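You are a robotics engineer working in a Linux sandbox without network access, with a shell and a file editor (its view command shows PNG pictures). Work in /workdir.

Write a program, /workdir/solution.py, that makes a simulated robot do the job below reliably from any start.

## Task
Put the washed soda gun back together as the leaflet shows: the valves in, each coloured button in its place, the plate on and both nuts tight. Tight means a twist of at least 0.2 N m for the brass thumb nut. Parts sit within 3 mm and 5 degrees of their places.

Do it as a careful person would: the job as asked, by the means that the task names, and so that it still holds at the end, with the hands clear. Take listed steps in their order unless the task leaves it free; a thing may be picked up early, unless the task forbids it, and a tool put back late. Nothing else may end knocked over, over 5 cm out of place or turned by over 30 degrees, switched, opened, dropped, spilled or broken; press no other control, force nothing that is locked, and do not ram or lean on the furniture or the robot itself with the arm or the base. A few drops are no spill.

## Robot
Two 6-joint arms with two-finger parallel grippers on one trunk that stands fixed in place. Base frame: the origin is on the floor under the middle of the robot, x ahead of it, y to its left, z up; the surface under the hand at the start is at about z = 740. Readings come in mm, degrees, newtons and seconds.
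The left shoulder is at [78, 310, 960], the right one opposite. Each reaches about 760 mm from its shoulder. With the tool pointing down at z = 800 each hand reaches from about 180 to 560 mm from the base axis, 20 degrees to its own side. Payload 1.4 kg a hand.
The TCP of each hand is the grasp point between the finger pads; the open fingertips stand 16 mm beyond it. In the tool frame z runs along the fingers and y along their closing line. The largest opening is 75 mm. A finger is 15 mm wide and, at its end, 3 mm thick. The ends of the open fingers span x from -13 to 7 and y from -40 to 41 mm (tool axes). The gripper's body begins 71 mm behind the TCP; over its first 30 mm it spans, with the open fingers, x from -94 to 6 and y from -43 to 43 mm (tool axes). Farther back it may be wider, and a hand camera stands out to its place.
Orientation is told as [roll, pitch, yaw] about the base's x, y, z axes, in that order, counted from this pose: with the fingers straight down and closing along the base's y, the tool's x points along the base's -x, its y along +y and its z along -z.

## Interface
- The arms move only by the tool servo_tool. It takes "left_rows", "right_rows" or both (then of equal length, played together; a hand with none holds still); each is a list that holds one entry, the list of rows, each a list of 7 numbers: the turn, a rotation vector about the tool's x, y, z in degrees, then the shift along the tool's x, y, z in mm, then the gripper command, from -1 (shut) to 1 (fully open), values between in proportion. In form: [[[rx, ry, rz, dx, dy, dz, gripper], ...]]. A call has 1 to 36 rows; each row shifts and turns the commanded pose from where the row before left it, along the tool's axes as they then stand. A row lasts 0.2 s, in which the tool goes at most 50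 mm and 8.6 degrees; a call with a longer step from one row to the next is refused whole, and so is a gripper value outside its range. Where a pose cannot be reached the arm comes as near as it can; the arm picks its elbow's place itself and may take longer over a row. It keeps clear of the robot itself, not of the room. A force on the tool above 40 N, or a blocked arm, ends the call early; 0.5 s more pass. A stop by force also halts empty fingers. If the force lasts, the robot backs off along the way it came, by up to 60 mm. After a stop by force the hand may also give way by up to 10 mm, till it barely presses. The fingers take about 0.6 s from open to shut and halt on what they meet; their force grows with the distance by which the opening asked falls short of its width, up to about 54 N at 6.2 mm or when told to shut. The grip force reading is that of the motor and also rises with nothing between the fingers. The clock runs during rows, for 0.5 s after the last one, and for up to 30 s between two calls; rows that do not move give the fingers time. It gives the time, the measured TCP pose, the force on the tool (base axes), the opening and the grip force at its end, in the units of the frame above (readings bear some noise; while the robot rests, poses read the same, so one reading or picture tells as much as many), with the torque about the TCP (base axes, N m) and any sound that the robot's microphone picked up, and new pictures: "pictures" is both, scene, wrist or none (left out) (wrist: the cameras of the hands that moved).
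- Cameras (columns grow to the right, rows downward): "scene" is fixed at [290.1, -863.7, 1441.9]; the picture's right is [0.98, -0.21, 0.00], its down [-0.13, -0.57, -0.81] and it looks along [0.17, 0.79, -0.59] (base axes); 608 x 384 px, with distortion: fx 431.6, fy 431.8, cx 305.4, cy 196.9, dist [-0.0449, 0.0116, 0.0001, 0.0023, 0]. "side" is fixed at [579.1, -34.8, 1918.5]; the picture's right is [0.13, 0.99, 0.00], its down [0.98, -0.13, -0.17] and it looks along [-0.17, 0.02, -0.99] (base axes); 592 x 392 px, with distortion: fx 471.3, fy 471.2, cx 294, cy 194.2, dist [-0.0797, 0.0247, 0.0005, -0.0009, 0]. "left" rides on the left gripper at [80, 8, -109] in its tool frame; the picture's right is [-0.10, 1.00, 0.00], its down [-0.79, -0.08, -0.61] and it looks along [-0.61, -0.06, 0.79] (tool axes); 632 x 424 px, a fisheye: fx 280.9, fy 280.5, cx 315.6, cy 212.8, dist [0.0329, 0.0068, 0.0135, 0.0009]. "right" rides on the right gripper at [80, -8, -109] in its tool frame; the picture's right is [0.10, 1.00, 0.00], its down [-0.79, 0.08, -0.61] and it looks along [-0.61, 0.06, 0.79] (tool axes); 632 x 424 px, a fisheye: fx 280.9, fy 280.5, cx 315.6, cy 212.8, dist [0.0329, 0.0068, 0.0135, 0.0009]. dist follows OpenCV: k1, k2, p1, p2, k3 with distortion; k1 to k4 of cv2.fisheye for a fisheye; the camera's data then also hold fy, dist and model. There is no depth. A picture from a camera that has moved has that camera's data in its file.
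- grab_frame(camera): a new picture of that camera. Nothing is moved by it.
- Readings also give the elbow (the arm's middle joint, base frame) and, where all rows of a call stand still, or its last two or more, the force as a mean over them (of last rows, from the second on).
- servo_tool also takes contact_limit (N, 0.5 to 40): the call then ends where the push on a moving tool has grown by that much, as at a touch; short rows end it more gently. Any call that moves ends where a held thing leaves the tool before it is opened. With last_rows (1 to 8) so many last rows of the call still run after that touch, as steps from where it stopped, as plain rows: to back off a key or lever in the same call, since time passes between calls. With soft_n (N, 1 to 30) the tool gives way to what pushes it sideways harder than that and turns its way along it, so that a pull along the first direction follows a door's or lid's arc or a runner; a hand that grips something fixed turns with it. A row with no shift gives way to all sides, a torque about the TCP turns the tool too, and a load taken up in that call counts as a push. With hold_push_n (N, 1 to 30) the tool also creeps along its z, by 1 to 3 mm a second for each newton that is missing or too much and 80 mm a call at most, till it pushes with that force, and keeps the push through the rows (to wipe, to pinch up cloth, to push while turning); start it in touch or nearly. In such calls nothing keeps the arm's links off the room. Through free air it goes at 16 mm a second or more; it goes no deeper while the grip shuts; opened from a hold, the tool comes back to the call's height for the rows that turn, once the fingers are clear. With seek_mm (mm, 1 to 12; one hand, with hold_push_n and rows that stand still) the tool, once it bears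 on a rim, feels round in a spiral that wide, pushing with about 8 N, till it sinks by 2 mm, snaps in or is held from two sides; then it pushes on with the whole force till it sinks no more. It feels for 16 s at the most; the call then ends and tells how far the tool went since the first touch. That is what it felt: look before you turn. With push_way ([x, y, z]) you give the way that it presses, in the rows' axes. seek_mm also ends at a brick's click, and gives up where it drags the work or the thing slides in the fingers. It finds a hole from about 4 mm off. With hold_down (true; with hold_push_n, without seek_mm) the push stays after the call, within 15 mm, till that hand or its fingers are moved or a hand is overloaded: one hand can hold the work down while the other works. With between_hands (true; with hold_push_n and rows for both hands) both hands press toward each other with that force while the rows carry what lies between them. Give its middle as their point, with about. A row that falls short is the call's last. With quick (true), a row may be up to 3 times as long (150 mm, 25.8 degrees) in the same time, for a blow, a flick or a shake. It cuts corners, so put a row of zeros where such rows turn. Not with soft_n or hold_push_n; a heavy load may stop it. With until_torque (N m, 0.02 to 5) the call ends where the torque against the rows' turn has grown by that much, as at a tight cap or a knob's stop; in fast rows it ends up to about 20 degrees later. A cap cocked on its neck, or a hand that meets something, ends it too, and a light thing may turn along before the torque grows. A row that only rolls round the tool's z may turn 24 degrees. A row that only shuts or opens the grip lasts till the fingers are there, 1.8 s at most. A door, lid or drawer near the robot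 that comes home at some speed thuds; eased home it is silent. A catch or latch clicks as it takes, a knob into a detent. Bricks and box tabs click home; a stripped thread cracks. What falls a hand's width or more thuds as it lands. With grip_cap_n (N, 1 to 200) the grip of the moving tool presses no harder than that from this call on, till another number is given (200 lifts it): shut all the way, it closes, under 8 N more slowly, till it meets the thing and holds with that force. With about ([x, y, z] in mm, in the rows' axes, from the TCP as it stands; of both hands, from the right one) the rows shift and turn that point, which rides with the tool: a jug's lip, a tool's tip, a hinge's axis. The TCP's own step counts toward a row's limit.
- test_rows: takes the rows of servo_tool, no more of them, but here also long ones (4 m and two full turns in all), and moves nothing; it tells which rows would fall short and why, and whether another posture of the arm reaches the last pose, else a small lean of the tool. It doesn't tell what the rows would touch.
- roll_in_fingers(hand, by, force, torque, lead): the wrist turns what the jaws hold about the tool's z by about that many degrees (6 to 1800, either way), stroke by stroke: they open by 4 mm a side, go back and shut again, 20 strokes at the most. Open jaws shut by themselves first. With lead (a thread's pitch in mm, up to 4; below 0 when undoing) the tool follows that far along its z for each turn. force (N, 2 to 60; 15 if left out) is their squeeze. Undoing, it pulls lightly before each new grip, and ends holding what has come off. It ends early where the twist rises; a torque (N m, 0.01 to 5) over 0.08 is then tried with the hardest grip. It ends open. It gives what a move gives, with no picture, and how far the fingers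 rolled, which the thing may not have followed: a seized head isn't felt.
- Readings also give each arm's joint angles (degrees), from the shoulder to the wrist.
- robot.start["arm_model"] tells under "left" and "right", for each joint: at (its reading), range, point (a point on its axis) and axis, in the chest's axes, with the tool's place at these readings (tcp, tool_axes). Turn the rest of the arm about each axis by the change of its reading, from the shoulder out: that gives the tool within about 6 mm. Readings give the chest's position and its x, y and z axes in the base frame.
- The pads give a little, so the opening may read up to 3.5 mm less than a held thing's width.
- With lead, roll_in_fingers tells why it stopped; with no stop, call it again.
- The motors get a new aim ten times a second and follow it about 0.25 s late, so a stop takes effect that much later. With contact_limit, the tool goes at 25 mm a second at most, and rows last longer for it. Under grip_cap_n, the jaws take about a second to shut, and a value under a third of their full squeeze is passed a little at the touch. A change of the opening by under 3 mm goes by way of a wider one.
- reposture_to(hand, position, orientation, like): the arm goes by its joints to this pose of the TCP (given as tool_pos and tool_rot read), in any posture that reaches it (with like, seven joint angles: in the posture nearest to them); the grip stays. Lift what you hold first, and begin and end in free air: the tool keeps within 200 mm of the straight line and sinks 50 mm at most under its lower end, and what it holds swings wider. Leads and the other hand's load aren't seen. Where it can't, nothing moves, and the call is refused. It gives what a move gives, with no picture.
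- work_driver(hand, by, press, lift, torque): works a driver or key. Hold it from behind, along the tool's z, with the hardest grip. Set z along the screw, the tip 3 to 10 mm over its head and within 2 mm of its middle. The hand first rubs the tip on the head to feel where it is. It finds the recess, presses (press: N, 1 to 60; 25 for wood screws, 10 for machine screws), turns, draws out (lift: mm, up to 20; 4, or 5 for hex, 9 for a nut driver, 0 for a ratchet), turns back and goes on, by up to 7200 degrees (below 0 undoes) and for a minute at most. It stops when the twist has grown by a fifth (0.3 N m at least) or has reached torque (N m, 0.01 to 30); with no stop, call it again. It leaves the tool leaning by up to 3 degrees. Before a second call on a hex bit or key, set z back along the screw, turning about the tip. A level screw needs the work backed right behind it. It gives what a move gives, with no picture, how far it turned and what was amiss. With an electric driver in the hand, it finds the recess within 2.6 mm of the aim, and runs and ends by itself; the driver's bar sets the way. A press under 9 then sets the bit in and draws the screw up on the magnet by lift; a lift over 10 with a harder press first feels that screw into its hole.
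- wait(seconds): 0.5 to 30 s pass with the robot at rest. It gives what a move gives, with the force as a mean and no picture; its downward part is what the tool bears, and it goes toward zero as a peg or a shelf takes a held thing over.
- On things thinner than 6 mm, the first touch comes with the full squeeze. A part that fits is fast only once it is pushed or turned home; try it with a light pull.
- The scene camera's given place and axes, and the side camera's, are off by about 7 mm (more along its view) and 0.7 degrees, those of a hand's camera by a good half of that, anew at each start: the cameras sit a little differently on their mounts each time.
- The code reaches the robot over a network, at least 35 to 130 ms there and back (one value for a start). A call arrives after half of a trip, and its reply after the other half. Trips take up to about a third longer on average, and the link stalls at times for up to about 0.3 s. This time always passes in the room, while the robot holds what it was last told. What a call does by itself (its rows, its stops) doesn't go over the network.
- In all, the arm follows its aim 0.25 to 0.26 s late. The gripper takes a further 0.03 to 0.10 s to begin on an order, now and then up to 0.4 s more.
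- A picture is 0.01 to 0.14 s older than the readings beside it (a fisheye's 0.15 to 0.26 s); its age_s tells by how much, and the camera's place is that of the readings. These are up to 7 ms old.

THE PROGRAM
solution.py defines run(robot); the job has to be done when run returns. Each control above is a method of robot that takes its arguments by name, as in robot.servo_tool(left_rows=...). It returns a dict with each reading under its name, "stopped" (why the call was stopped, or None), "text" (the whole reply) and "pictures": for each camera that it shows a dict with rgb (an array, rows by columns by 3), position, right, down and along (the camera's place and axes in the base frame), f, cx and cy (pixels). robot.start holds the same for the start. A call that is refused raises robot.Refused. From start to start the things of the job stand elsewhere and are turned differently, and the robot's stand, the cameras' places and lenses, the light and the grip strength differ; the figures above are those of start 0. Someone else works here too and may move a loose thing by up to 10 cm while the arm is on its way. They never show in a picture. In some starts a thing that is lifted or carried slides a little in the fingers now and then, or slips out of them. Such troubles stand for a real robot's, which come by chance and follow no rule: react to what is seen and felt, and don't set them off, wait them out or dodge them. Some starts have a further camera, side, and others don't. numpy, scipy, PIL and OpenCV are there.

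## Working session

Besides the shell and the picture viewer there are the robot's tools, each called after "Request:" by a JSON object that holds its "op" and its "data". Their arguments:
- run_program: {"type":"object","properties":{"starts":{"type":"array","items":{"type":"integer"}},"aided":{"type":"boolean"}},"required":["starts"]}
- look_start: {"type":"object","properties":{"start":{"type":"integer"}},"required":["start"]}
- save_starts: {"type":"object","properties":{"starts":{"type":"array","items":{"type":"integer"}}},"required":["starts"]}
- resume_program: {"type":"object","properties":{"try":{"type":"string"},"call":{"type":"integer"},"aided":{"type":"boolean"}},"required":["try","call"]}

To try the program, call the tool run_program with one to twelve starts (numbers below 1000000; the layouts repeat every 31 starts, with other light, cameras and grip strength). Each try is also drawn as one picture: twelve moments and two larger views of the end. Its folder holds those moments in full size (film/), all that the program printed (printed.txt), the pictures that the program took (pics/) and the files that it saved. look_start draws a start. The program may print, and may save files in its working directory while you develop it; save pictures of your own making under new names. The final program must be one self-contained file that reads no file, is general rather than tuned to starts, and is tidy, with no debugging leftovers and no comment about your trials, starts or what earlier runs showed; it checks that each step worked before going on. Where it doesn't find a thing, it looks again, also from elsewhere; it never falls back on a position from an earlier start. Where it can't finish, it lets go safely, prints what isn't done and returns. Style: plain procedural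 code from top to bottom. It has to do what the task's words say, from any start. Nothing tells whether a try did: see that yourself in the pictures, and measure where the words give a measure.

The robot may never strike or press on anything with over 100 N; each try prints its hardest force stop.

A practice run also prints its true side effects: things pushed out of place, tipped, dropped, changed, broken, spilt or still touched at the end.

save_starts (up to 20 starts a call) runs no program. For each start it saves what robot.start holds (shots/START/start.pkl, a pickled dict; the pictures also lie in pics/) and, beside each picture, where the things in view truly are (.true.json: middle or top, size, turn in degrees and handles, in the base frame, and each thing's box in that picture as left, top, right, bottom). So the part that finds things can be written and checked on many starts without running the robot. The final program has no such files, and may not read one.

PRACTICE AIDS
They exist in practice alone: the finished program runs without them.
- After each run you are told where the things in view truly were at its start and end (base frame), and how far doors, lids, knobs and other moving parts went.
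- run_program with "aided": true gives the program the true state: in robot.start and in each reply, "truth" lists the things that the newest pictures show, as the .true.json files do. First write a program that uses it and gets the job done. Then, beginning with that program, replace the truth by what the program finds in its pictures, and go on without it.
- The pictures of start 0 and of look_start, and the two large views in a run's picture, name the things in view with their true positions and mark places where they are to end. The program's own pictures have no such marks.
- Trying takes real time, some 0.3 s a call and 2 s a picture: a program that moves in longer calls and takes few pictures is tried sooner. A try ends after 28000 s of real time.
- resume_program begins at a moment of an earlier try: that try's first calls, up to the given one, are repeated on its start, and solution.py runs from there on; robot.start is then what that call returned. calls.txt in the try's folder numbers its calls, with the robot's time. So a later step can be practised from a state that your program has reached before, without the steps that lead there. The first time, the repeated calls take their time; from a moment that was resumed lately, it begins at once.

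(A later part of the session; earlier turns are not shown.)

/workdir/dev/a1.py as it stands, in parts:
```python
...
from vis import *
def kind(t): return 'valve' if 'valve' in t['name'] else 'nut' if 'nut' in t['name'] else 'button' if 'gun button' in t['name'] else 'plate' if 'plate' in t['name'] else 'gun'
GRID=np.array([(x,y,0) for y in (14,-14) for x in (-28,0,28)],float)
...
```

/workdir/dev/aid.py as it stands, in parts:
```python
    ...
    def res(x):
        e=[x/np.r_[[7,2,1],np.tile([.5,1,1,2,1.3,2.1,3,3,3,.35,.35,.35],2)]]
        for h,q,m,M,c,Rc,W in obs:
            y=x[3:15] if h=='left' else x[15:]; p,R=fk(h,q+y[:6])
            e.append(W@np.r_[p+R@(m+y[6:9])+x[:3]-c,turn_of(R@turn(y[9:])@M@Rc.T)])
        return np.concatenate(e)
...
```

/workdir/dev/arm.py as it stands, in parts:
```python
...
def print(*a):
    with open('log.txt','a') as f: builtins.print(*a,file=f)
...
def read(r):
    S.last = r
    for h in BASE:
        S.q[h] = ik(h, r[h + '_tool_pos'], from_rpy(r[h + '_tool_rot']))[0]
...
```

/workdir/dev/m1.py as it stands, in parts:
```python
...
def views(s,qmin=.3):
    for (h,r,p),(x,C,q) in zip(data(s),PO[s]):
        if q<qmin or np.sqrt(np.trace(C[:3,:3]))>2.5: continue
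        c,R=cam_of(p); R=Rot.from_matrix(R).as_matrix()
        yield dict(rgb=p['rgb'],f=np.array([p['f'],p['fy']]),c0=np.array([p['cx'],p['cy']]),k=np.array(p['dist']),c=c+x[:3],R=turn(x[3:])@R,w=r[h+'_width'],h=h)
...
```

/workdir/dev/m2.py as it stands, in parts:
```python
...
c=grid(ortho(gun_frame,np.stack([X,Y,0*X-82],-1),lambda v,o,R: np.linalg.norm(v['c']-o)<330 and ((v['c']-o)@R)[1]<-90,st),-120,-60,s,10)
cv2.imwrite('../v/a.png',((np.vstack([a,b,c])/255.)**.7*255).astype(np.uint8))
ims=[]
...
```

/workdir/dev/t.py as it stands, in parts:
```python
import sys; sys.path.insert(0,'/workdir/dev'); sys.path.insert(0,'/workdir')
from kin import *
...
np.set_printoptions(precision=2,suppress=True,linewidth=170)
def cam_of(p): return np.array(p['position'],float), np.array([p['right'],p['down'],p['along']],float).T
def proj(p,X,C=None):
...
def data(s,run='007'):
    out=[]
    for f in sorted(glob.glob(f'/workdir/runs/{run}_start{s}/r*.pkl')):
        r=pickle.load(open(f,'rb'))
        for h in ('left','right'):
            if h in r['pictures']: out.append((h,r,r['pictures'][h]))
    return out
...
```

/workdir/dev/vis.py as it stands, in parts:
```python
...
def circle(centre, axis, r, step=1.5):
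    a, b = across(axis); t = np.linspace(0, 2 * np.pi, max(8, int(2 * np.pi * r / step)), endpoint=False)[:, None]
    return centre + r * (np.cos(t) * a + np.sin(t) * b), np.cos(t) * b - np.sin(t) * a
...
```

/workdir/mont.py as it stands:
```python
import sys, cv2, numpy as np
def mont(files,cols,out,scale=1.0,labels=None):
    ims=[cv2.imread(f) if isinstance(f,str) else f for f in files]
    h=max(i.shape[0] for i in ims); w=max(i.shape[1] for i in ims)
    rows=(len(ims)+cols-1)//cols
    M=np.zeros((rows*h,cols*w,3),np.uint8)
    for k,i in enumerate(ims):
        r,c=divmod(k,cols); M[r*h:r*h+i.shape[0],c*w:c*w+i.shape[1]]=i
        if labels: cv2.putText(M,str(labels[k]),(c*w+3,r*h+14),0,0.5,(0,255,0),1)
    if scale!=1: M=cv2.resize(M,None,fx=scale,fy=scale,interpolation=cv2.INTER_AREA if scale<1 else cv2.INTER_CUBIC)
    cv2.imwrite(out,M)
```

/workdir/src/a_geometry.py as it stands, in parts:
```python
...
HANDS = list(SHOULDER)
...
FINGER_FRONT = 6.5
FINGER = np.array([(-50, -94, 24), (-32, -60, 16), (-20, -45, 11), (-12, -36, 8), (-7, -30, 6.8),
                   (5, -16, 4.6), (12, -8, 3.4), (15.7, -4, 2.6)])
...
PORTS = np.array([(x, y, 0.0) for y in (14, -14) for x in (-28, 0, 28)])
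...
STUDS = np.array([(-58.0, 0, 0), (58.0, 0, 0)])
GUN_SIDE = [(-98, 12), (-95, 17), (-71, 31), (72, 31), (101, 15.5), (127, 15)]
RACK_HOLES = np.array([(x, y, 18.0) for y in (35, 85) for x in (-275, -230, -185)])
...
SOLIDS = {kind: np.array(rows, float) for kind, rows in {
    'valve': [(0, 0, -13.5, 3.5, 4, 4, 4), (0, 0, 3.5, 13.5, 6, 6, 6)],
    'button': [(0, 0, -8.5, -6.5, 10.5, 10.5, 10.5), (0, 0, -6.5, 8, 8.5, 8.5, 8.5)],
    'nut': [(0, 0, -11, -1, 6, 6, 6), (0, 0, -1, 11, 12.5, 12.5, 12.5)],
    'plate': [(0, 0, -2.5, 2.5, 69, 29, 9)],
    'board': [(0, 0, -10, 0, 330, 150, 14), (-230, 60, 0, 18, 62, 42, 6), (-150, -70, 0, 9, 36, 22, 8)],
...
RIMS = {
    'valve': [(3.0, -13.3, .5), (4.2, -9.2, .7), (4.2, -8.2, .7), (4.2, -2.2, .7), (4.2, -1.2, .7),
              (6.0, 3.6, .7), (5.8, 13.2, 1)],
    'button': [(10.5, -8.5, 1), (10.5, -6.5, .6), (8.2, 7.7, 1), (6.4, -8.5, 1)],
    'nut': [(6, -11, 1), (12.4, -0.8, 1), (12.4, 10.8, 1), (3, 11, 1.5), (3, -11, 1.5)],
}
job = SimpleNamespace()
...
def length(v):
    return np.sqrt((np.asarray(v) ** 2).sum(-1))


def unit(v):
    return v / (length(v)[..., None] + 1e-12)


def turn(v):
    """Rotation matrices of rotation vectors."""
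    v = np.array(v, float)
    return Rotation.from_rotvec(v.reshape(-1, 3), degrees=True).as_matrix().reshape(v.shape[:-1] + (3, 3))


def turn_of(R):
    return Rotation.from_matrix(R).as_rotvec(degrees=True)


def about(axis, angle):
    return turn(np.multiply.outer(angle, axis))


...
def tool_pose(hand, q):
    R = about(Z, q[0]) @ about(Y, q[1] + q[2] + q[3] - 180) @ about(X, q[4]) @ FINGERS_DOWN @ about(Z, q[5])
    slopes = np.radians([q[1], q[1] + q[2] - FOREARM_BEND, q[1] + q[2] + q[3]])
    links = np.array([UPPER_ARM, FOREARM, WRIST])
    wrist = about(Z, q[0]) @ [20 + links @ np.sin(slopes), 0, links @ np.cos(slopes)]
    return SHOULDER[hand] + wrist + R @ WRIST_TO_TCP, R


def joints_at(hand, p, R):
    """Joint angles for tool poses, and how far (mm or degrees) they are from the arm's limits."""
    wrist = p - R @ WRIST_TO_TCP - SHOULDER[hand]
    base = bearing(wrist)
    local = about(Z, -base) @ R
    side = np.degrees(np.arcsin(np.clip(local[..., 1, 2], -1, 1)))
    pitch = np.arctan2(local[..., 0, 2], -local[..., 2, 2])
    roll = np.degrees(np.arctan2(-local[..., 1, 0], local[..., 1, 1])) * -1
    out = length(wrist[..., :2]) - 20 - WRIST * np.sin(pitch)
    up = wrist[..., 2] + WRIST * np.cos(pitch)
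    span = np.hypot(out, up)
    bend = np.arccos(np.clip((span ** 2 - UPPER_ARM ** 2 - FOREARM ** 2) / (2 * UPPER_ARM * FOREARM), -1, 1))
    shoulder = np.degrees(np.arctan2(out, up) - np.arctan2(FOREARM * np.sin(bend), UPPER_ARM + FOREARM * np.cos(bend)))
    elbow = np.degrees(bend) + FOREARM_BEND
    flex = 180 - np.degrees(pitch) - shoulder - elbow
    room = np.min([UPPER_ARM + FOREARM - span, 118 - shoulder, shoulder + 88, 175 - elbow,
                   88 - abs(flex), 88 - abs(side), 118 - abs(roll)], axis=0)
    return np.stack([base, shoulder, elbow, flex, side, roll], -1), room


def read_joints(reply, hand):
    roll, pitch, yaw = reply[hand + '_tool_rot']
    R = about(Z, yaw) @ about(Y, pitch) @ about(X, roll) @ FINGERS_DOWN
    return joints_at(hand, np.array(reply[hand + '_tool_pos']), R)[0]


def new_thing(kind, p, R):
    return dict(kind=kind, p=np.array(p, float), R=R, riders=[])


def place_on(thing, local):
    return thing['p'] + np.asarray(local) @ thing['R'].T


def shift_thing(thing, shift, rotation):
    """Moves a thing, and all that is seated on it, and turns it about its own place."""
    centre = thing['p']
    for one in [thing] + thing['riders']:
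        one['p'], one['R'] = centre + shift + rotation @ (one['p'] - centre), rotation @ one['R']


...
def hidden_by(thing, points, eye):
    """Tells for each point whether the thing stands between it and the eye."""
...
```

```bash
cd /workdir && sed -i 's/roll = np.degrees(np.arctan2(-local\[..., 1, 0\], local\[..., 1, 1\])) \* -1/roll = np.degrees(np.arctan2(local[..., 1, 0], local[..., 1, 1]))/' src/a_geometry.py && cat > src/b_vision.py <<'E'


# ---------------------------------------------------------------- pictures

def new_view(hand, reply):
    picture = reply['pictures'][hand]
    view = dict(hand=hand, joints=read_joints(reply, hand), play=np.zeros(6), width=reply[hand + '_width'],
                rgb=picture['rgb'], focal=np.array([picture['f'], picture['fy']]),
                centre=np.array([picture['cx'], picture['cy']]), lens=np.array(picture['dist']))
    aim(view)
    return view


def aim(view):
    """Sets a view's hand and camera by the calibration as it stands."""
    hand = view['hand']
    view['p'], view['R'] = tool_pose(hand, view['joints'] + job.offsets[hand] + view['play'])
    view['eye'], view['axes'] = place_on(view, job.mount[hand]['p']), view['R'] @ job.mount[hand]['R']


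def lens_bend(view, angle):
    k, square = view['lens'], angle * angle
    return 1 + square * (k[0] + square * (k[1] + square * (k[2] + square * k[3])))


def project(view, points):
    local = (points - view['eye']) @ view['axes']
    off = np.hypot(local[..., 0], local[..., 1]) + 1e-9
    angle = np.arctan2(off, local[..., 2])
    return local[..., :2] * (angle * lens_bend(view, angle) / off)[..., None] * view['focal'] + view['centre']


def sample(image, pixels):
    flat = np.zeros((-(-pixels[..., 0].size // 1000) * 1000 + 1000, 2), np.float32)
    flat[:pixels[..., 0].size] = pixels.reshape(-1, 2)
    found = cv2.remap(image, flat.reshape(-1, 1000, 2), None, cv2.INTER_LINEAR)
    return found.reshape(len(flat), -1)[:pixels[..., 0].size].reshape(pixels.shape[:-1] + image.shape[2:])


def smoothed(view, blur=0.6):
    return cv2.GaussianBlur(view['rgb'].astype(np.float32), (0, 0), blur)


def finger_corners(width, side):
    inner = np.full(len(FINGER), width / 2)
    return np.vstack([np.c_[np.broadcast_to(x, len(y)), side * y, FINGER[:, 0]]
                      for x in (FINGER_FRONT, FINGER[:, 1]) for y in (inner, inner + FINGER[:, 2])])


def open_area(view, margin=3):
    """Mask of the pixels that show neither the hand nor the rim of the lens."""
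    mask = np.zeros(view['rgb'].shape[:2], np.uint8)
    cv2.circle(mask, tuple(int(c) for c in view['centre']), int(1.1 * view['focal'][0]), 1, -1)
    palm = np.array([(x, y, z) for x in (-94, 8) for y in (-46, 0, 46) for z in (-69, -90)], float)
    for corners in (palm, finger_corners(view['width'], 1), finger_corners(view['width'], -1)):
        for part in (corners[corners[:, 2] >= -20], corners[corners[:, 2] <= -20]):
            if len(part):
                cv2.fillConvexPoly(mask, cv2.convexHull(project(view, place_on(view, part)).round().astype(np.int32)), 0)
    return cv2.erode(mask, np.ones((2 * margin + 1,) * 2, np.uint8), borderValue=0)


def in_sight(view, area, points, things):
    seen = sample(area, project(view, points)) > 0
    for thing in things:
        if seen.any():
            middle, reach = thing['p'] - view['eye'], 20 if thing['kind'] in RIMS else 400
            near = seen & (length(np.cross(unit(points - view['eye']), middle)) < reach)
            if near.any():
                seen[near] = ~hidden_by(thing, points[near], view['eye'])
    return seen


# ---------------------------------------------------------------- the edges that things show
# An edge point is a row: place, direction, weight, shade. Seen from outside, the picture is
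# brighter to the left of the direction for shade 1 and darker for -1; 0 leaves it open.

def polyline(corners, step, weight=1.0, shade=0):
    rows = []
    for a, b in zip(corners, corners[1:]):
        a, b = np.array(a, float), np.array(b, float)
        count = max(1, round(length(b - a) / step))
        rows += [np.r_[a + (b - a) * (k + 0.5) / count, unit(b - a), weight, shade] for k in range(count)]
    return np.array(rows)


def rim(middle, radius, step, weight=1.0, shade=0):
    count = max(8, int(2 * np.pi * radius / step))
    angle, zero = np.arange(count) * 2 * np.pi / count, np.zeros(count)
    cos, sin = np.cos(angle), np.sin(angle)
    return np.c_[middle + radius * np.c_[cos, sin, zero], -sin, cos, zero, zero + weight, zero + shade]


def top_outline(solid, step, weight=1.0, shade=0):
    x, y, _, z, half_x, half_y, radius = solid
    corners = [(x + sx * (half_x - radius) + radius * np.cos(a), y + sy * (half_y - radius) + radius * np.sin(a), z)
               for k, (sx, sy) in enumerate([(1, 1), (-1, 1), (-1, -1), (1, -1)]) for a in (k + np.arange(3) / 2) * np.pi / 2]
    return polyline(corners + corners[:1], step, weight, shade)


def flanks(solid, eye, step, weight):
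    """The two sides of a round prism as they are seen from the eye."""
    x, y, bottom, top, radius = solid[:5]
    side = unit(np.array([y - eye[1], eye[0] - x, 0])) * radius
    steep = max(0.2, length(unit(eye - [x, y, top])[:2]))
    heights = np.arange(bottom + 0.7, top - 0.5, step / steep)
    return np.vstack([np.c_[[x, y, 0] + s * side + np.outer(heights, Z), np.tile(np.r_[Z, weight, 0], (len(heights), 1))]
                      for s in (-1, 1)])


def fixed_edges():
    side = [(x, -y, 0) for x, y in GUN_SIDE] + [(x, y, 0) for x, y in GUN_SIDE[::-1]]
    edges = {kind: [rim(z * Z, r, 1.3, weight) for r, z, weight in rims] for kind, rims in RIMS.items()}
    edges['plate'] = ([rim(p + 2.5 * Z, 9.15, 3) for p in PORTS] + [rim(p + 2.5 * Z, 3.5, 2) for p in STUDS]
                      + [top_outline(SOLIDS['plate'][0], 4, 0.5)])
    edges['board'] = ([top_outline(SOLIDS['board'][0], 8, 0.7, 1), top_outline(SOLIDS['board'][1], 8, 0.3, 1)]
                      + [rim(p, 4.5, 3, 1, -1) for p in RACK_HOLES])
    edges['gun'] = ([rim(p, 4.3, 2, 1, -1) for p in PORTS] + [rim(p, 6.25, 2.5, 1, 1) for p in PORTS]
                    + [polyline(side + side[:1], 5, 0.3, -1)])
    return {kind: np.vstack(rows) for kind, rows in edges.items()}


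EDGES = fixed_edges()


def edges_of(thing, view):
    """Edge points of a thing and of what is seated on it, in the base frame."""
    kind, eye = thing['kind'], (view['eye'] - thing['p']) @ thing['R']
    if kind == 'fingers':
        rows = []
        for side in (1, -1):
            front, outer, back, _ = finger_corners(view['width'], side).reshape(4, -1, 3)
            rows.append(polyline([*outer[2:], front[-1]], 1.5, 1, side))
            if view['width'] > 30:
                rows.append(polyline([front[-1], *back[:1:-1]], 1.5, 0.5, side))
        rows = np.vstack(rows)
        rows[:, :3] -= job.mount[view['hand']]['p']
    else:
        round_ones = SOLIDS[kind] if kind in RIMS else SOLIDS[kind][6:8]
        rows = np.vstack([EDGES[kind]] + [flanks(solid, eye, 1.3, 1.3) for solid in round_ones if solid[3] - solid[2] > 3])
    rows = np.c_[place_on(thing, rows[:, :3]), rows[:, 3:6] @ thing['R'].T, rows[:, 6:]]
    return np.vstack([rows] + [edges_of(rider, view) for rider in thing['riders']])


def in_picture(view, rows):
    """Pixels of edge points, and their normals, which point to the left of the edge."""
    pixels = project(view, rows[..., :3])
    along = unit(project(view, rows[..., :3] + 0.05 * rows[..., 3:6]) - pixels)
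    return pixels, np.stack([along[..., 1], -along[..., 0]], -1)


def tint_of(kind):
    """The mix of colours in which a thing's shaded edges stand out."""
    return np.array([-0.6, 0.2, 0.8] if kind == 'board' else [0.58, 0.58, 0.58], np.float32)


def nearest_edges(image, pixels, normals, shade, tint, reach):
    """How far along its normal each point is from an edge of the picture, and how clear that edge is."""
    steps = np.arange(-np.ceil(reach) - 2, np.ceil(reach) + 3)
    along = normals[:, ::-1] * [1, -1]
    strip = sample(image, pixels[:, None] + steps[:, None] * normals[:, None] + np.multiply.outer([-1, 0, 1], along)[:, :, None])
    slope = (strip[:, :, 2:] - strip[:, :, :-2]).mean(0) / 2
    askew = length(strip[2, :, 1:-1] - strip[0, :, 1:-1]) / 2
    strength = np.where(shade[:, None] == 0, length(slope), np.maximum(shade[:, None] * (slope @ tint), 0))
    clear = (strength ** 2 / (strength ** 2 + 2 * askew ** 2 + 20))[:, 1:-1]
    before, here, after = strength[:, :-2], strength[:, 1:-1], strength[:, 2:]
    offset = steps[2:-2] + np.clip(0.5 * (before - after) / np.minimum(before - 2 * here + after, -1e-6), -0.5, 0.5)
    merit = (here >= before) * (here >= after) * clear * here ** 0.3 * np.exp(-0.7 * (offset / reach) ** 2)
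    best = np.arange(len(pixels)), merit.argmax(1)
    return offset[best], clear[best] * (merit[best] > 0)


def camera_motion(view):
    """How the camera shifts and turns for one degree of each joint."""
    columns = []
    for step in np.eye(6) * 0.01:
        moved = dict(view, play=view['play'] + step)
        aim(moved)
        columns.append(np.r_[moved['eye'] - view['eye'], turn_of(moved['axes'] @ view['axes'].T)] / 0.01)
    return np.array(columns).T


def adjust(views, things, doubts, reaches, others=(), calibrate=False):
    """Moves things till their edges lie on those of the pictures; returns for each the share that does.

    doubts tells how far each thing may be off, as three shifts and three turns in the base frame.
    With calibrate, the arms' joint offsets and each view's joint play are found along with them.
    """
    doubt, moved = list(np.broadcast_to(doubts, (len(things), 6))), [np.zeros(6)] * len(things)
    if calibrate:
        doubt += [[0.5, 1, 1, 2, 1.5, 2]] * len(HANDS) + [[0.12, 0.15, 0.15, 0.2, 0.2, 0.2]] * len(views)
        moved += [job.offsets[hand] for hand in HANDS] + [view['play'] for view in views]
    stiff, moved = np.ravel(doubt) ** -2.0, np.ravel(moved)
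    blockers = [one for thing in [*things, *others] for one in [thing] + thing['riders'] if one['kind'] in SOLIDS]
    sights = []
    for i, view in enumerate(views):
        area = open_area(view, 2) if blockers else np.ones(view['rgb'].shape[:2], np.uint8)
        for k, thing in enumerate(things):
            rows = edges_of(thing, view)
            rows = rows[in_sight(view, area, rows[:, :3], blockers)]
            rows[:, 6] *= np.minimum(1, 170 / length(rows[:, :3] - view['eye']))
            if len(rows):
                sights.append((i, k, (rows[:, :3] - thing['p']) @ thing['R'], rows[:, 3:6] @ thing['R'], rows[:, 6:]))
    motions = [camera_motion(view) for view in views] if calibrate else None
    for reach in reaches:
        normal_matrix, pull = np.diag(stiff), -stiff * moved
        matched, offered, shown = np.zeros(len(things)), np.zeros(len(things)), None
        for i, k, local, way, rest in sights:
            view, thing = views[i], things[k]
            if shown != i:
                shown, image = i, smoothed(view, max(0.6, reach / 10))
            points = place_on(thing, local)
            pixels, normals = in_picture(view, np.c_[points, way @ thing['R'].T])
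            miss, clear = nearest_edges(image, pixels, normals, rest[:, 1], tint_of(thing['kind']), reach)
            slope = ((project(view, points + 0.01 * np.eye(3)[:, None]) - pixels) * normals).sum(-1).T / 0.01
            jacobian, blocks = np.c_[slope, np.radians(np.cross(points - thing['p'], slope))], [k]
            if calibrate:
                by_joint = -np.c_[slope, np.radians(np.cross(points - view['eye'], slope))] @ motions[i]
                jacobian = np.c_[jacobian, by_joint, by_joint]
                blocks += [len(things) + HANDS.index(view['hand']), len(things) + len(HANDS) + i]
            weight = rest[:, 0] * clear / (1 + (miss / (0.4 * reach)) ** 2) / max(1.2, 0.8 * reach) ** 2
            index = np.ravel(6 * np.array(blocks)[:, None] + np.arange(6))
            normal_matrix[np.ix_(index, index)] += jacobian.T @ (jacobian * weight[:, None])
            pull[index] += jacobian.T @ (weight * miss)
            matched[k] += rest[:, 0] @ (clear * np.exp(-0.5 * miss ** 2))
            offered[k] += rest[:, 0].sum()
        step = np.linalg.solve(normal_matrix, pull)
        moved = moved + step
        for thing, change in zip(things, step.reshape(-1, 6)):
            shift_thing(thing, change[:3], turn(change[3:]))
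        if calibrate:
            found = moved.reshape(-1, 6)[len(things):]
            job.offsets = dict(zip(HANDS, found))
            for view, play in zip(views, found[len(HANDS):]):
                view['play'] = play
                aim(view)
    return matched / (offered + 3)


def find_mount(hand, views):
    """Corrects the camera's place on the hand by where its pictures show the fingers."""
    mount = job.mount[hand]
    fingers = new_thing('fingers', mount['p'], np.eye(3))
    adjust([dict(view, eye=mount['p'], axes=mount['R']) for view in views], [fingers],
           [4, 4, 4, 0.3, 0.3, 0.3], (20, 14, 9, 6, 4, 3, 2, 1.5, 1.5))
    job.mount[hand] = dict(p=mount['p'] + (mount['p'] - fingers['p']) @ fingers['R'], R=fingers['R'].T @ mount['R'])
    for view in views:
        aim(view)


def locate(kind, views, height, cell, things=()):
    """Searches the whole table for a flat thing whose outline lies at this height."""
    xs, ys = np.arange(100, 860, cell), np.arange(-560, 560, cell)
    grid = np.stack([*np.meshgrid(xs, ys), np.full((len(ys), len(xs)), height)], -1)
    shaded, plain, count = 0, 0, 0
    for view in views:
        pixels = project(view, grid.astype(np.float32))
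        weight = cv2.erode(sample(open_area(view), pixels), np.ones((5, 5), np.uint8)) * np.minimum(1, 300 / length(grid - view['eye'])) ** 2
        plan = cv2.GaussianBlur(sample(smoothed(view, cell / 3) @ tint_of(kind), pixels), (0, 0), 0.8)
        slope = cv2.Sobel(plan, -1, 1, 0) + 1j * cv2.Sobel(plan, -1, 0, 1)
        slope /= np.sqrt(np.abs(slope) ** 2 + 40 ** 2)
        shaded, plain, count = shaded + weight * slope, plain + weight * slope ** 2, count + weight
    rows = EDGES[kind]
    field = (shaded if rows[:, 7].any() else plain) / (count + 0.3)
    field = np.dstack([field.real, field.imag]).astype(np.float32)
    half = int(length(rows[:, :2]).max() / cell) + 2
    field = cv2.copyMakeBorder(field, half, half, half, half, cv2.BORDER_CONSTANT)
    best = -np.inf, None
    for yaw in np.arange(0, 180 if kind == 'plate' else 360, min(4, 100 / half)):
        R = about(Z, yaw)
        column, row = (np.rint(rows[:, :3] @ R.T / cell)[:, :2].astype(int) + half).T
        left = 1j * (rows[:, 3:6] @ R.T @ [1, 1j, 0])
        wanted = (left * rows[:, 7] if rows[:, 7].any() else left ** 2) * rows[:, 6] / rows[:, 6].sum()
        pattern = np.zeros((2 * half + 1, 2 * half + 1, 2), np.float32)
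        np.add.at(pattern, (row, column), np.c_[wanted.real, wanted.imag])
        _, score, _, (i, j) = cv2.minMaxLoc(cv2.matchTemplate(field, pattern, cv2.TM_CCORR))
        if score > best[0]:
            best = score, new_thing(kind, [xs[i], ys[j], height - SOLIDS[kind][0, 3]], R)
    return best
E
cat > dev/h.py <<'E'
import sys, glob, pickle, json, time; sys.path.insert(0,'/workdir/dev'); sys.path.insert(0,'/workdir')
for f in sorted(glob.glob('/workdir/src/[a-f]_*.py')): exec(compile(open(f).read(),f,'exec'))
from mont import mont
import t as tt
np.set_printoptions(precision=2,suppress=True,linewidth=170)
cv2.setNumThreads(1)
def reset(start):
    job.offsets={h:np.zeros(6) for h in HANDS}; job.mount={}
    for h in HANDS:
        pic=start['pictures'][h]; p,R=tool_pose(h,read_joints(start,h))
        job.mount[h]=dict(p=(pic['position']-p)@R,R=R.T@turn(turn_of(np.array([pic['right'],pic['down'],pic['along']]).T)))
def load(s):
    D=tt.data(s); reset(D[0][1]); V=[]
    for h,r,p in D:
        v=new_view(h,r); v['tag']=r.get('tag'); V.append(v)
    return V
def draw(v,things,scale=2,others=(),mask=True):
    im=cv2.resize(v['rgb'][...,::-1],None,fx=scale,fy=scale,interpolation=cv2.INTER_CUBIC)
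    B=[o for t in [*things,*others] for o in [t]+t['riders'] if o['kind'] in SOLIDS]
    for t in things:
        rows=edges_of(t,v)
        if t['kind']!='fingers': rows=rows[in_sight(v,open_area(v,2),rows[:,:3],B)]
        if not len(rows): continue
        for u in project(v,rows[:,:3]):
            x,y=np.rint((u+.5)*scale-.5).astype(int)
            if 0<=x<im.shape[1] and 0<=y<im.shape[0]: im[y:y+1+(scale<3),x:x+1+(scale<3)]=(0,255,0) if t['kind']!='button' else (255,0,255)
    if mask: cv2.drawContours(im,cv2.findContours(cv2.resize(open_area(v),None,fx=scale,fy=scale,interpolation=0),1,1)[0],-1,(0,0,255),1)
    return im
def fingers_in(v): return new_thing('fingers',v['eye'],v['R'])
def kind_of(t): return 'valve' if 'valve' in t['name'] else 'nut' if 'nut' in t['name'] else 'button' if 'gun button' in t['name'] else 'plate' if 'plate' in t['name'] else 'gun' if 'body' in t['name'] else None
E
cat > dev/m3.py <<'E'
from h import *
ims=[]; res={}
for s in tt.STARTS:
    V=load(s); t0=time.time()
    for h in HANDS:
        m=job.mount[h]; W=[v for v in V if v['hand']==h][:9]
        find_mount(h,W); print(s,h,job.mount[h]['p']-m['p'],turn_of(job.mount[h]['R']@m['R'].T),end=' ')
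        for v in W:
            rows=edges_of(fingers_in(v),v); u,n=in_picture(v,rows)
            d,q=nearest_edges(smoothed(v),u,n,rows[:,7],tint_of(''),2.5); res.setdefault(round(v['width']/15),[]).append(np.where(q>.6,d*rows[:,7],np.nan))
    print(round(time.time()-t0,1))
    if s==8: ims=[draw(V[i],[fingers_in(V[i])])[300:,200:1100] for i in (0,3,11,20)]
for k,r in res.items(): print(k,np.nanmedian(r,0).round(1))
mont(ims,2,'../v/a.png',.8)
E
cd dev && python m3.py
```

```text
0 left [ 3.4  -2.09 -0.05] [0.02 0.06 0.06] 0 right [8.59 0.05 0.67] [-0.06  0.03 -0.06] 1.9
3 left [7.38 0.65 1.56] [ 0.07  0.05 -0.05] 3 right [ 9.49 -2.2   4.27] [ 0.03  0.11 -0.  ] 2.5
4 left [ 4.92  2.13 -3.59] [ 0.06 -0.03  0.01] 4 right [-1.18  1.56  2.05] [-0.03 -0.03  0.06] 2.2
5 left [ 2.49 -2.15 -1.66] [-0.03 -0.05  0.02] 5 right [ 6.6  -0.31  0.68] [-0.02 -0.03  0.03] 2.3
8 left [ 4.3  -0.08 -0.21] [-0.16  0.07  0.03] 8 right [ 0.63 -1.11  1.45] [0.01 0.05 0.03] 1.9
10 left [11.   -0.23 -2.73] [0.01 0.06 0.06] 10 right [ 8.29 -0.72  1.29] [-0.03  0.03  0.02] 2.0
13 left [4.69 4.79 1.92] [ 0.06  0.01 -0.03] 13 right [2.91 2.18 3.33] [ 0.13  0.04 -0.  ] 2.5
18 left [ 7.7  -0.35 -1.  ] [-0.02  0.03 -0.01] 18 right [3.76 3.04 2.19] [ 0.12  0.   -0.05] 2.8
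24 left [ 2.82  3.28 -0.15] [-0.03 -0.03  0.01] 24 right [5.42 1.55 3.27] [-0.13 -0.01  0.1 ] 2.5
25 left [-4.87  0.2   2.17] [ 0.01 -0.07 -0.09] 25 right [ 6.87 -2.81  3.79] [0.02 0.03 0.01] 3.5
26 left [8.87 0.29 2.03] [ 0.06  0.08 -0.05] 26 right [2.69 2.07 1.68] [0.04 0.02 0.  ] 2.4
29 left [ 3.9  -2.37  2.49] [-0.01  0.02  0.05] 29 right [-0.28  0.06  1.44] [ 0.02 -0.06  0.06] 1.7
5 [ nan  nan  nan  nan  nan  3.3  1.7  1.6  0.8  1.1  0.6  0.2 -0.6 -0.3 -1.1 -1.8 -1.7 -1.8 -2.  -2.3 -2.7 -0.8  0.3 -0.1 -0.4 -1.4 -0.6  nan  nan  nan  nan  nan  0.3
  0.2  0.1 -0.1 -1.  -0.7 -1.  -1.4 -1.9 -1.7 -2.7 -2.8 -2.8 -1.   3.3  3.4  2.2  2.3  2.7 -2.2 -3.3  1.7  nan  3.4  2.9 -0.1  2.   1.7  0.9  1.4  0.1 -0.8  nan  nan
  0.4 -0.7 -1.5 -2.3  3.4  2.4  1.7  2.5  2.   2.1  1.2  0.7  0.2 -0.4 -0.8 -0.8 -1.2 -1.6 -1.9 -2.3 -2.6 -2.1 -2.6 -2.7 -2.2 -2.3 -2.7 -3.1 -3.2  nan  nan  0.9  1.1
  1.4  1.5  1.8  1.7  2.   2.   1.5  1.3  0.9  0.5  0.1 -0.3 -0.7 -1.  -1.4 -2.  -2.4 -2.9  nan  nan  3.   0.5 -2.  -1.6  0.7  nan  nan -0.8 -0.2  0.   0.1  nan  nan
  nan  nan  nan  nan  nan  nan  nan  2. ]
0 [-1.  -1.4 -2.9 -3.4  1.4  2.2 -0.9  0.3  0.3  0.2 -0.2 -0.6 -1.  -1.9 -0.7  0.2  0.7 -0.6  1.7 -0.4 -0.6 -0.6 -0.6 -2.1  1.1 -0.2 -0.4 -1.2 -1.7 -0.2  0.9 -3.1 -0.6
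 -0.8 -0.6 -0.7 -0.9 -1.1  0.1 -0.5 -0.3 -0.9 -0.3  0.6  0.8 -0.6  0.5  0.8 -1.  -0.3 -0.4  1.6  0.2  0.1]
3 [ 2.1  1.6  1.   nan  2.1  2.9  3.   2.6  2.   1.7  1.9  2.3  2.   1.6  1.3  0.9  0.5  0.3  0.1 -0.1 -0.4 -0.8 -1.  -1.3 -1.9 -0.2 -0.1  1.   2.1  2.2  2.3  1.7  1.6
  1.7  1.3  0.8  1.  -0.2 -0.7 -0.4 -0.2 -0.4  0.2 -0.7 -0.2 -0.4 -0.4 -0.2 -0.1  0.9  0.1 -0.3 -0.2 -0.4 -0.3 -0.6 -0.1 -0.1 -0.2  0.1  0.   0.3  1.   2.1  1.3  1.4
  0.8  0.3  0.2 -0.   nan  nan  0.2 -0.2  1.5 -0.6  3.4  3.   2.2  2.6  2.1  2.2  1.9  1.6  1.2  0.9  0.4  0.2  0.1 -0.1 -0.5 -0.8 -1.  -1.4 -1.6 -0.1 -0.7  0.1  0.1
 -3.5 -0.6  2.2 -2.6 -2.2 -1.3 -0.9 -1.4 -1.7 -2.6 -0.9  0.  -2.9  1.8  0.6  0.7  0.8  0.3  1.2  0.9 -0.1 -0.7 -1.6 -1.6  0.9 -2.7  0.2 -0.6 -1.3 -2.8 -2.  -1.2 -0.6
 -1.  -0.6  0.5 -0.2  1.1 -1.3 -1.3 -1.8]/workdir/dev/m3.py:13: RuntimeWarning: All-NaN slice encountered
  for k,r in res.items(): print(k,np.nanmedian(r,0).round(1))
```

View /workdir/v/a.png

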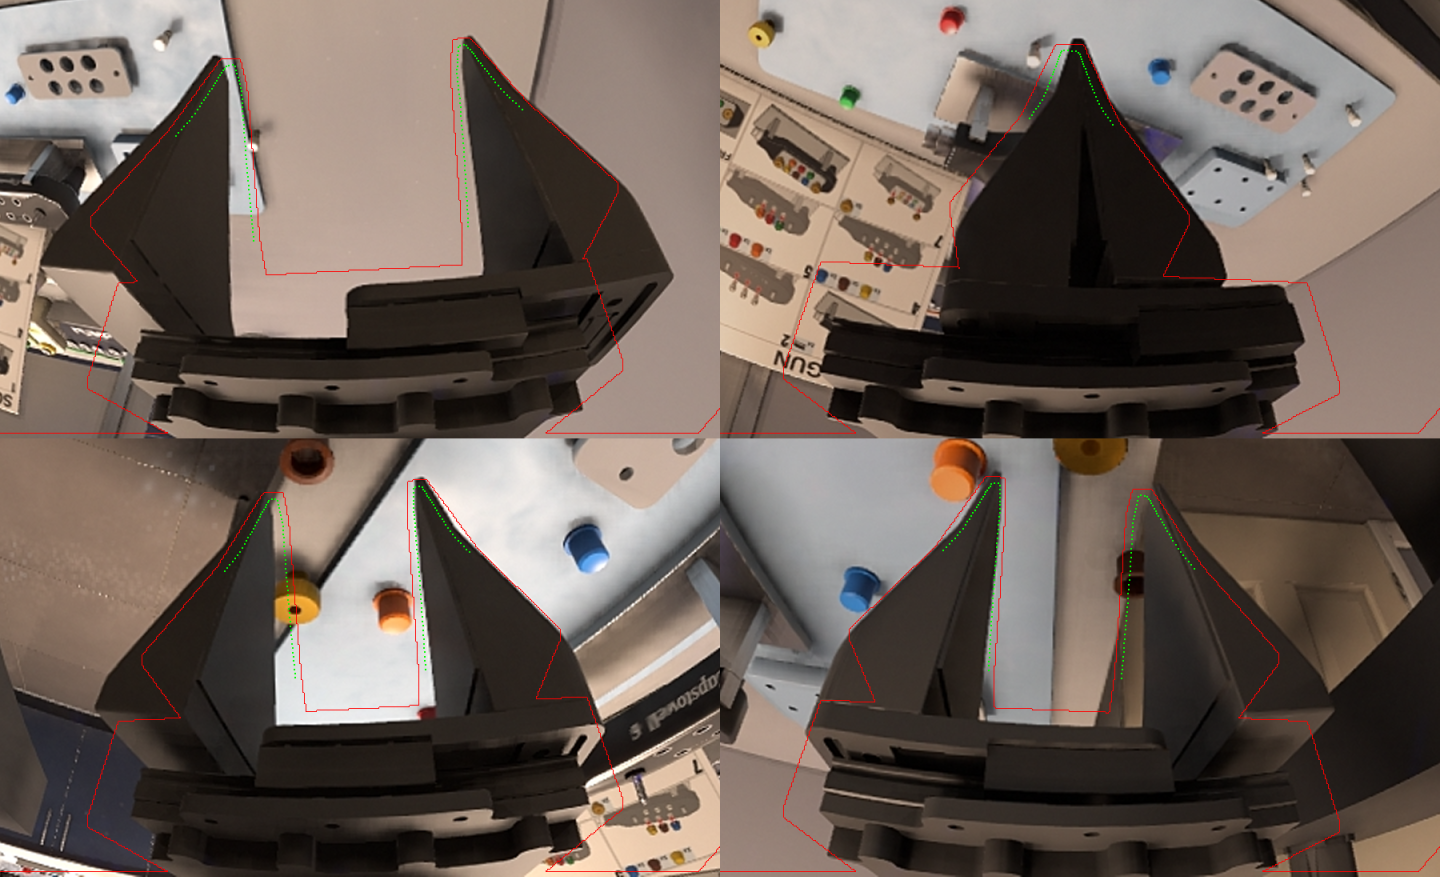

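```bash
cd /workdir && sed -i 's/1.5, 1, side))/1.5, 1, -side))/; s/1.5, 0.5, side))/1.5, 0.5, -side))/' src/b_vision.py && cd dev && cat > m3.py <<'E'
from h import *
import warnings; warnings.simplefilter('ignore')
ims=[]; res={}; M=[]; ZZ={}
for s in tt.STARTS:
    V=load(s); t0=time.time()
    for h in HANDS:
        m=job.mount[h]; W=[v for v in V if v['hand']==h][:9]
        find_mount(h,W); M.append(job.mount[h]['p']-m['p'])
        for v in W:
            rows=edges_of(fingers_in(v),v); u,n=in_picture(v,rows)
            d,q=nearest_edges(smoothed(v),u,n,rows[:,7],tint_of(''),4); k=round(v['width']/15)
            sl=((project(v,rows[:,:3]+.01*v['R'][:,1])-u)*n).sum(1)/.01; loc=(rows[:,:3]-v['p'])@v['R']
            res.setdefault(k,[]).append(np.where(q>.6,d/sl*np.sign(loc[:,1]),np.nan)); ZZ[k]=loc[:,2]
    if s==8: ims=[draw(V[i],[fingers_in(V[i])])[300:,200:1100] for i in (0,3,11,20)]
print(np.mean(M,0),np.std(M,0), [v['width'] for v in V[:12]])
for k,r in res.items():
    r=np.nanmedian(r,0).reshape(2,-1); print(k,' '.join('%.0f:%.1f/%.1f'%a for a in list(zip(ZZ[k],*r))[::2]))
mont(ims,2,'../v/a.png',.8)
E
python m3.py
```

```text
[-1.76 -0.45  4.69] [3.34 1.89 3.88] [75.1, 75.0, 0.0, 0.0, 0.0, 0.0, 0.0, 0.0, 0.0, 0.0, 44.7, 44.7]
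5 -19:0.5/0.6 -17:0.4/0.4 -14:0.3/0.3 -11:0.1/0.1 -8:-0.2/-0.2 -5:-0.2/-0.3 -2:-0.2/-0.2 1:-0.2/-0.2 4:-0.2/-0.1 7:-0.2/-0.1 10:-0.2/-0.1 13:-0.2/-0.1 15:-0.0/-0.0 16:-90724.9/-153279.3 16:-1.2/-1.3 16:-1.1/-1.3 16:-1.2/-1.3 15:-1.0/-1.0 13:-0.9/-0.9 11:-0.8/-0.8 9:-0.7/-0.7 8:-0.7/-0.6 6:-0.6/-0.5 4:-0.5/-0.4 1:-0.3/-0.1 -1:-0.0/0.1 -3:0.2/0.4 -5:0.4/0.6 -7:0.7/0.8 -9:0.9/1.1 -10:1.2/1.4 -13:1.4/1.6 -14:1.6/1.8 -17:1.8/2.2 -19:2.0/2.0
0 -19:0.0/0.0 -17:-0.1/-0.1 -14:-0.2/-0.2 -11:-0.4/-0.4 -8:-0.7/-0.7 -5:-0.7/-0.7 -2:-0.7/-0.7 1:-0.6/-0.7 4:-0.6/-0.7 7:-0.6/-0.7 10:-0.6/-0.7 13:-0.6/-0.7 15:-0.5/-0.6 16:-95892.4/-142731.6
3 -19:0.7/0.8 -17:0.6/0.6 -14:0.6/0.6 -11:0.3/0.3 -8:0.0/0.0 -5:0.0/-0.0 -2:0.0/0.0 1:0.0/0.0 4:0.1/0.1 7:0.1/0.1 10:0.1/0.0 13:0.1/0.1 15:0.2/0.2 16:-86317.9/-136908.2 16:-0.5/-0.7 16:-0.6/-0.7 16:-0.6/-0.7 15:-0.5/-0.5 13:-0.5/-0.5 12:-0.5/-0.5 10:-0.4/-0.4 8:-0.4/-0.4 6:-0.3/-0.3 4:-0.2/-0.1 2:0.0/0.0 -0:0.2/0.3 -2:0.4/0.4 -4:0.6/0.6 -6:0.8/0.9 -8:1.0/1.1 -10:1.1/1.2 -12:1.3/1.5 -14:1.5/1.7 -16:1.6/1.8 -18:1.7/1.7
```

View /workdir/v/a.png

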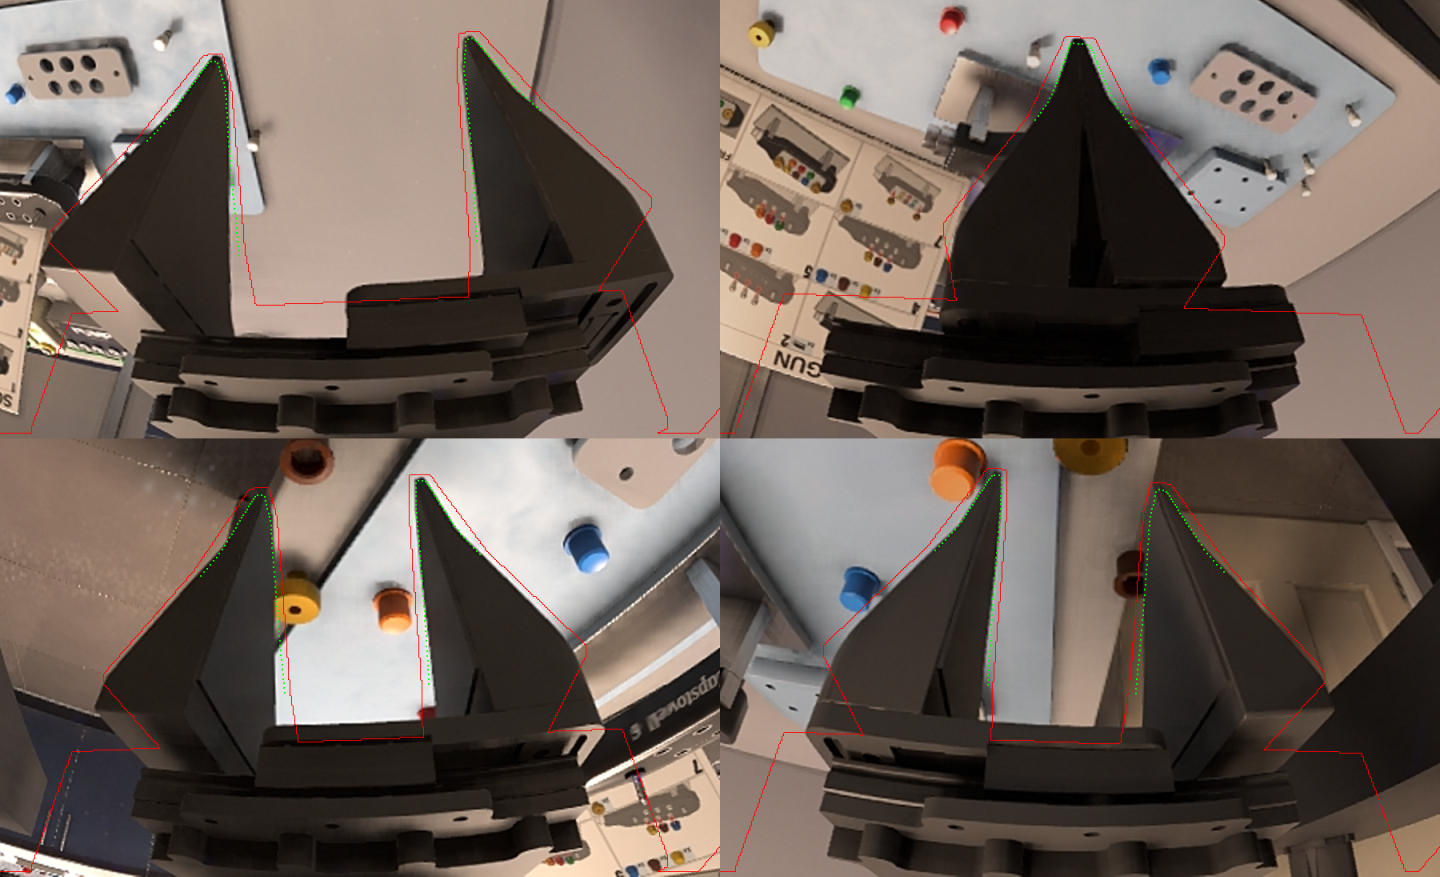

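```bash
cd /workdir/dev && cat > m4.py <<'E'
from h import *
from scipy.optimize import least_squares
# collect measured silhouette points
obs=[]; mounts=[]
for s in tt.STARTS:
    V=load(s)
    for h in HANDS:
        m=dict(job.mount[h]); W=[v for v in V if v['hand']==h][:9]; find_mount(h,W); mounts.append((m,job.mount[h]['p']-m['p']))
        G={}
        for v in W:
            rows=edges_of(fingers_in(v),v); u,n=in_picture(v,rows)
            d,q=nearest_edges(smoothed(v),u,n,rows[:,7],tint_of(''),4.5); loc=(rows[:,:3]-v['p'])@v['R']
            G.setdefault(round(v['width']/15),[]).append((v,np.where(q[:,None]>.6,u+d[:,None]*n,np.nan),loc,rows[:,6]))
        for g in G.values():
            n0=len(g[0][1]); g=[a for a in g if len(a[1])==n0]
            import warnings; warnings.simplefilter('ignore')
            U=np.nanmedian([a[1] for a in g],0); v,_,loc,wt=g[0]; ok=np.isfinite(U[:,0]); w=np.mean([a[0]['width'] for a in g])
            x=(U[ok]-v['centre'])/v['focal']; d=length(x); t=d
            for i in range(10): t=d/lens_bend(v,t)
            ray=np.c_[x*(np.sin(t)/d)[:,None],np.cos(t)]@m['R'].T
            loc=loc[ok]; tip=(loc[:,2]>15.69)&(loc[:,0]>6.49); cls=np.where(tip,2,np.where(wt[ok]==1,0,1))
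            obs.append(np.c_[np.full(ok.sum(),len(mounts)-1),np.full(ok.sum(),w),np.sign(loc[:,1]),cls,ray,np.tile(m['p'],(ok.sum(),1))])
pickle.dump((np.vstack(obs),np.array([m[1] for m in mounts])),open('fing.pkl','wb'))
E
python m4.py; cat > m5.py <<'E'
from h import *
from scipy.optimize import least_squares
O,M0=pickle.load(open('fing.pkl','rb')); k=O[:,0].astype(int); w,sd,cls=O[:,1],O[:,2],O[:,3]
ZO=np.array([-26,-20,-12,-7,5,12,16.]); 
def res(x,full=False):
    m=x[:144].reshape(24,6); yo=x[144:151]; fx,fs,zt,b0,b1,shut=x[151:157]; dep=x[157:163]
    eye=O[:,7:10]+m[k,:3]; ray=np.einsum('nij,nj->ni',turn(m[:,3:])[k],O[:,4:7]); a=(w+shut*(w<5))/2
    t=(fx+fs*(eye[:,2]-16)-eye[:,0])/(ray[:,0]-fs*ray[:,2]); P=eye+t[:,None]*ray
    r=np.where(cls==0,sd*P[:,1]-a-np.interp(P[:,2],ZO,yo),(P[:,2]-zt)*.5)
    # inner edge: polar about the nominal camera
    d=length(ray[:,[0,2]]); ang=np.degrees(np.arctan2(-ray[:,0],ray[:,2])); 
    back=np.array([(6.5,16),(-4,16),(-16,5),(-30,-7),(-45,-20),(-60,-32)],float); back[:,0]+=dep
    best=np.full(len(O),np.nan); Q=np.zeros((len(O),3))
    for i in range(5):
        A,B=back[i],back[i+1]; e=B-A; o=A-eye[:,[0,2]]; den=ray[:,0]*e[1]-ray[:,2]*e[0]
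        t=(o[:,0]*e[1]-o[:,1]*e[0])/den; u=(o[:,0]*ray[:,2]-o[:,1]*ray[:,0])/den
        ok=((u>=0)|(i==0))&((u<1)|(i==4)); Q[ok]=(eye+t[:,None]*ray)[ok]
    ri=sd*Q[:,1]-a-b0-b1*(16-Q[:,2]); r=np.where(cls==1,ri,r)
    if full: return r,P,Q
    return np.r_[r/.25/2,(m/[3,3,3,.35,.35,.35]).ravel(),(fx-6.8)/.4,(zt-16)/.3,dep/[.01,5,5,5,5,5],fs/.05]
x=np.r_[np.c_[M0-M0.mean(0),np.zeros((24,3))].ravel(),[14,11,8,6.8,4.6,3.4,2.6],6.5,0,16,0,.04,0,np.zeros(6)]
o=least_squares(res,x,loss='soft_l1',max_nfev=15); x=o.x; m=x[:144].reshape(24,6)
print('mean',m.mean(0),'sd',m.std(0)); print('yo',x[144:151],'fx,fs,zt,b0,b1,shut',x[151:157].round(3),x[155],'dep',x[157:])
r,P,Q=res(x,True)
for c in (0,1,2):
    for W in (0,45,75):
        s=(cls==c)&(abs(w-W)<5); z=(Q[:,0] if c==1 else P[:,2])
        if s.any(): print(c,W,'mad',np.median(abs(r[s])).round(2),' '.join('%d:%.2f'%(b,np.median(r[s&(abs(z-b)<2)])) for b in range(-48,17,4) if (s&(abs(z-b)<2)).sum()>5))
E
time python m5.py
```

```text
mean [-0.57 -0.6   1.47 -0.02  0.22 -0.07] sd [3.34 1.86 4.16 0.31 0.25 0.31]
yo [13.58 11.25  7.9   6.72  4.68  3.46  2.79] fx,fs,zt,b0,b1,shut [ 6.59 -0.   16.58 -0.16  0.05 -2.02] 0.04841426121845285 dep [ 0.    0.23 -1.25  2.26  6.61  8.48]
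0 0 mad 0.04 -20:-0.01 -16:-0.02 -12:-0.01 -8:0.01 -4:0.05 0:0.03 4:0.01 8:0.00 12:-0.01
0 45 mad 0.05 -20:0.01 -16:0.04 -12:0.02 -8:-0.00 -4:0.02 0:0.01 4:0.01 8:0.01 12:0.01 16:-0.02
0 75 mad 0.06 -20:-0.00 -16:0.01 -12:0.02 -8:-0.06 -4:-0.02 0:-0.01 4:-0.02 8:-0.01 12:0.01 16:-0.00
1 45 mad 0.08 -44:0.09 -40:-0.02 -36:-0.04 -32:-0.03 -28:-0.04 -24:-0.07 -20:-0.09 -16:-0.06 -12:-0.02 -8:0.02 -4:0.07 0:0.08 4:0.13
1 75 mad 0.07 -44:0.17 -40:0.05 -36:-0.02 -32:0.02 -28:0.04 -24:0.03 -20:0.03 -16:0.03 -12:0.02 -8:-0.01 -4:-0.02 0:-0.05 4:-0.05
2 0 mad 0.1 16:0.07
2 45 mad 0.07 16:-0.04
2 75 mad 0.07 16:0.00
real	0m15.680s
user	0m18.527s
sys	0m0.572s
```

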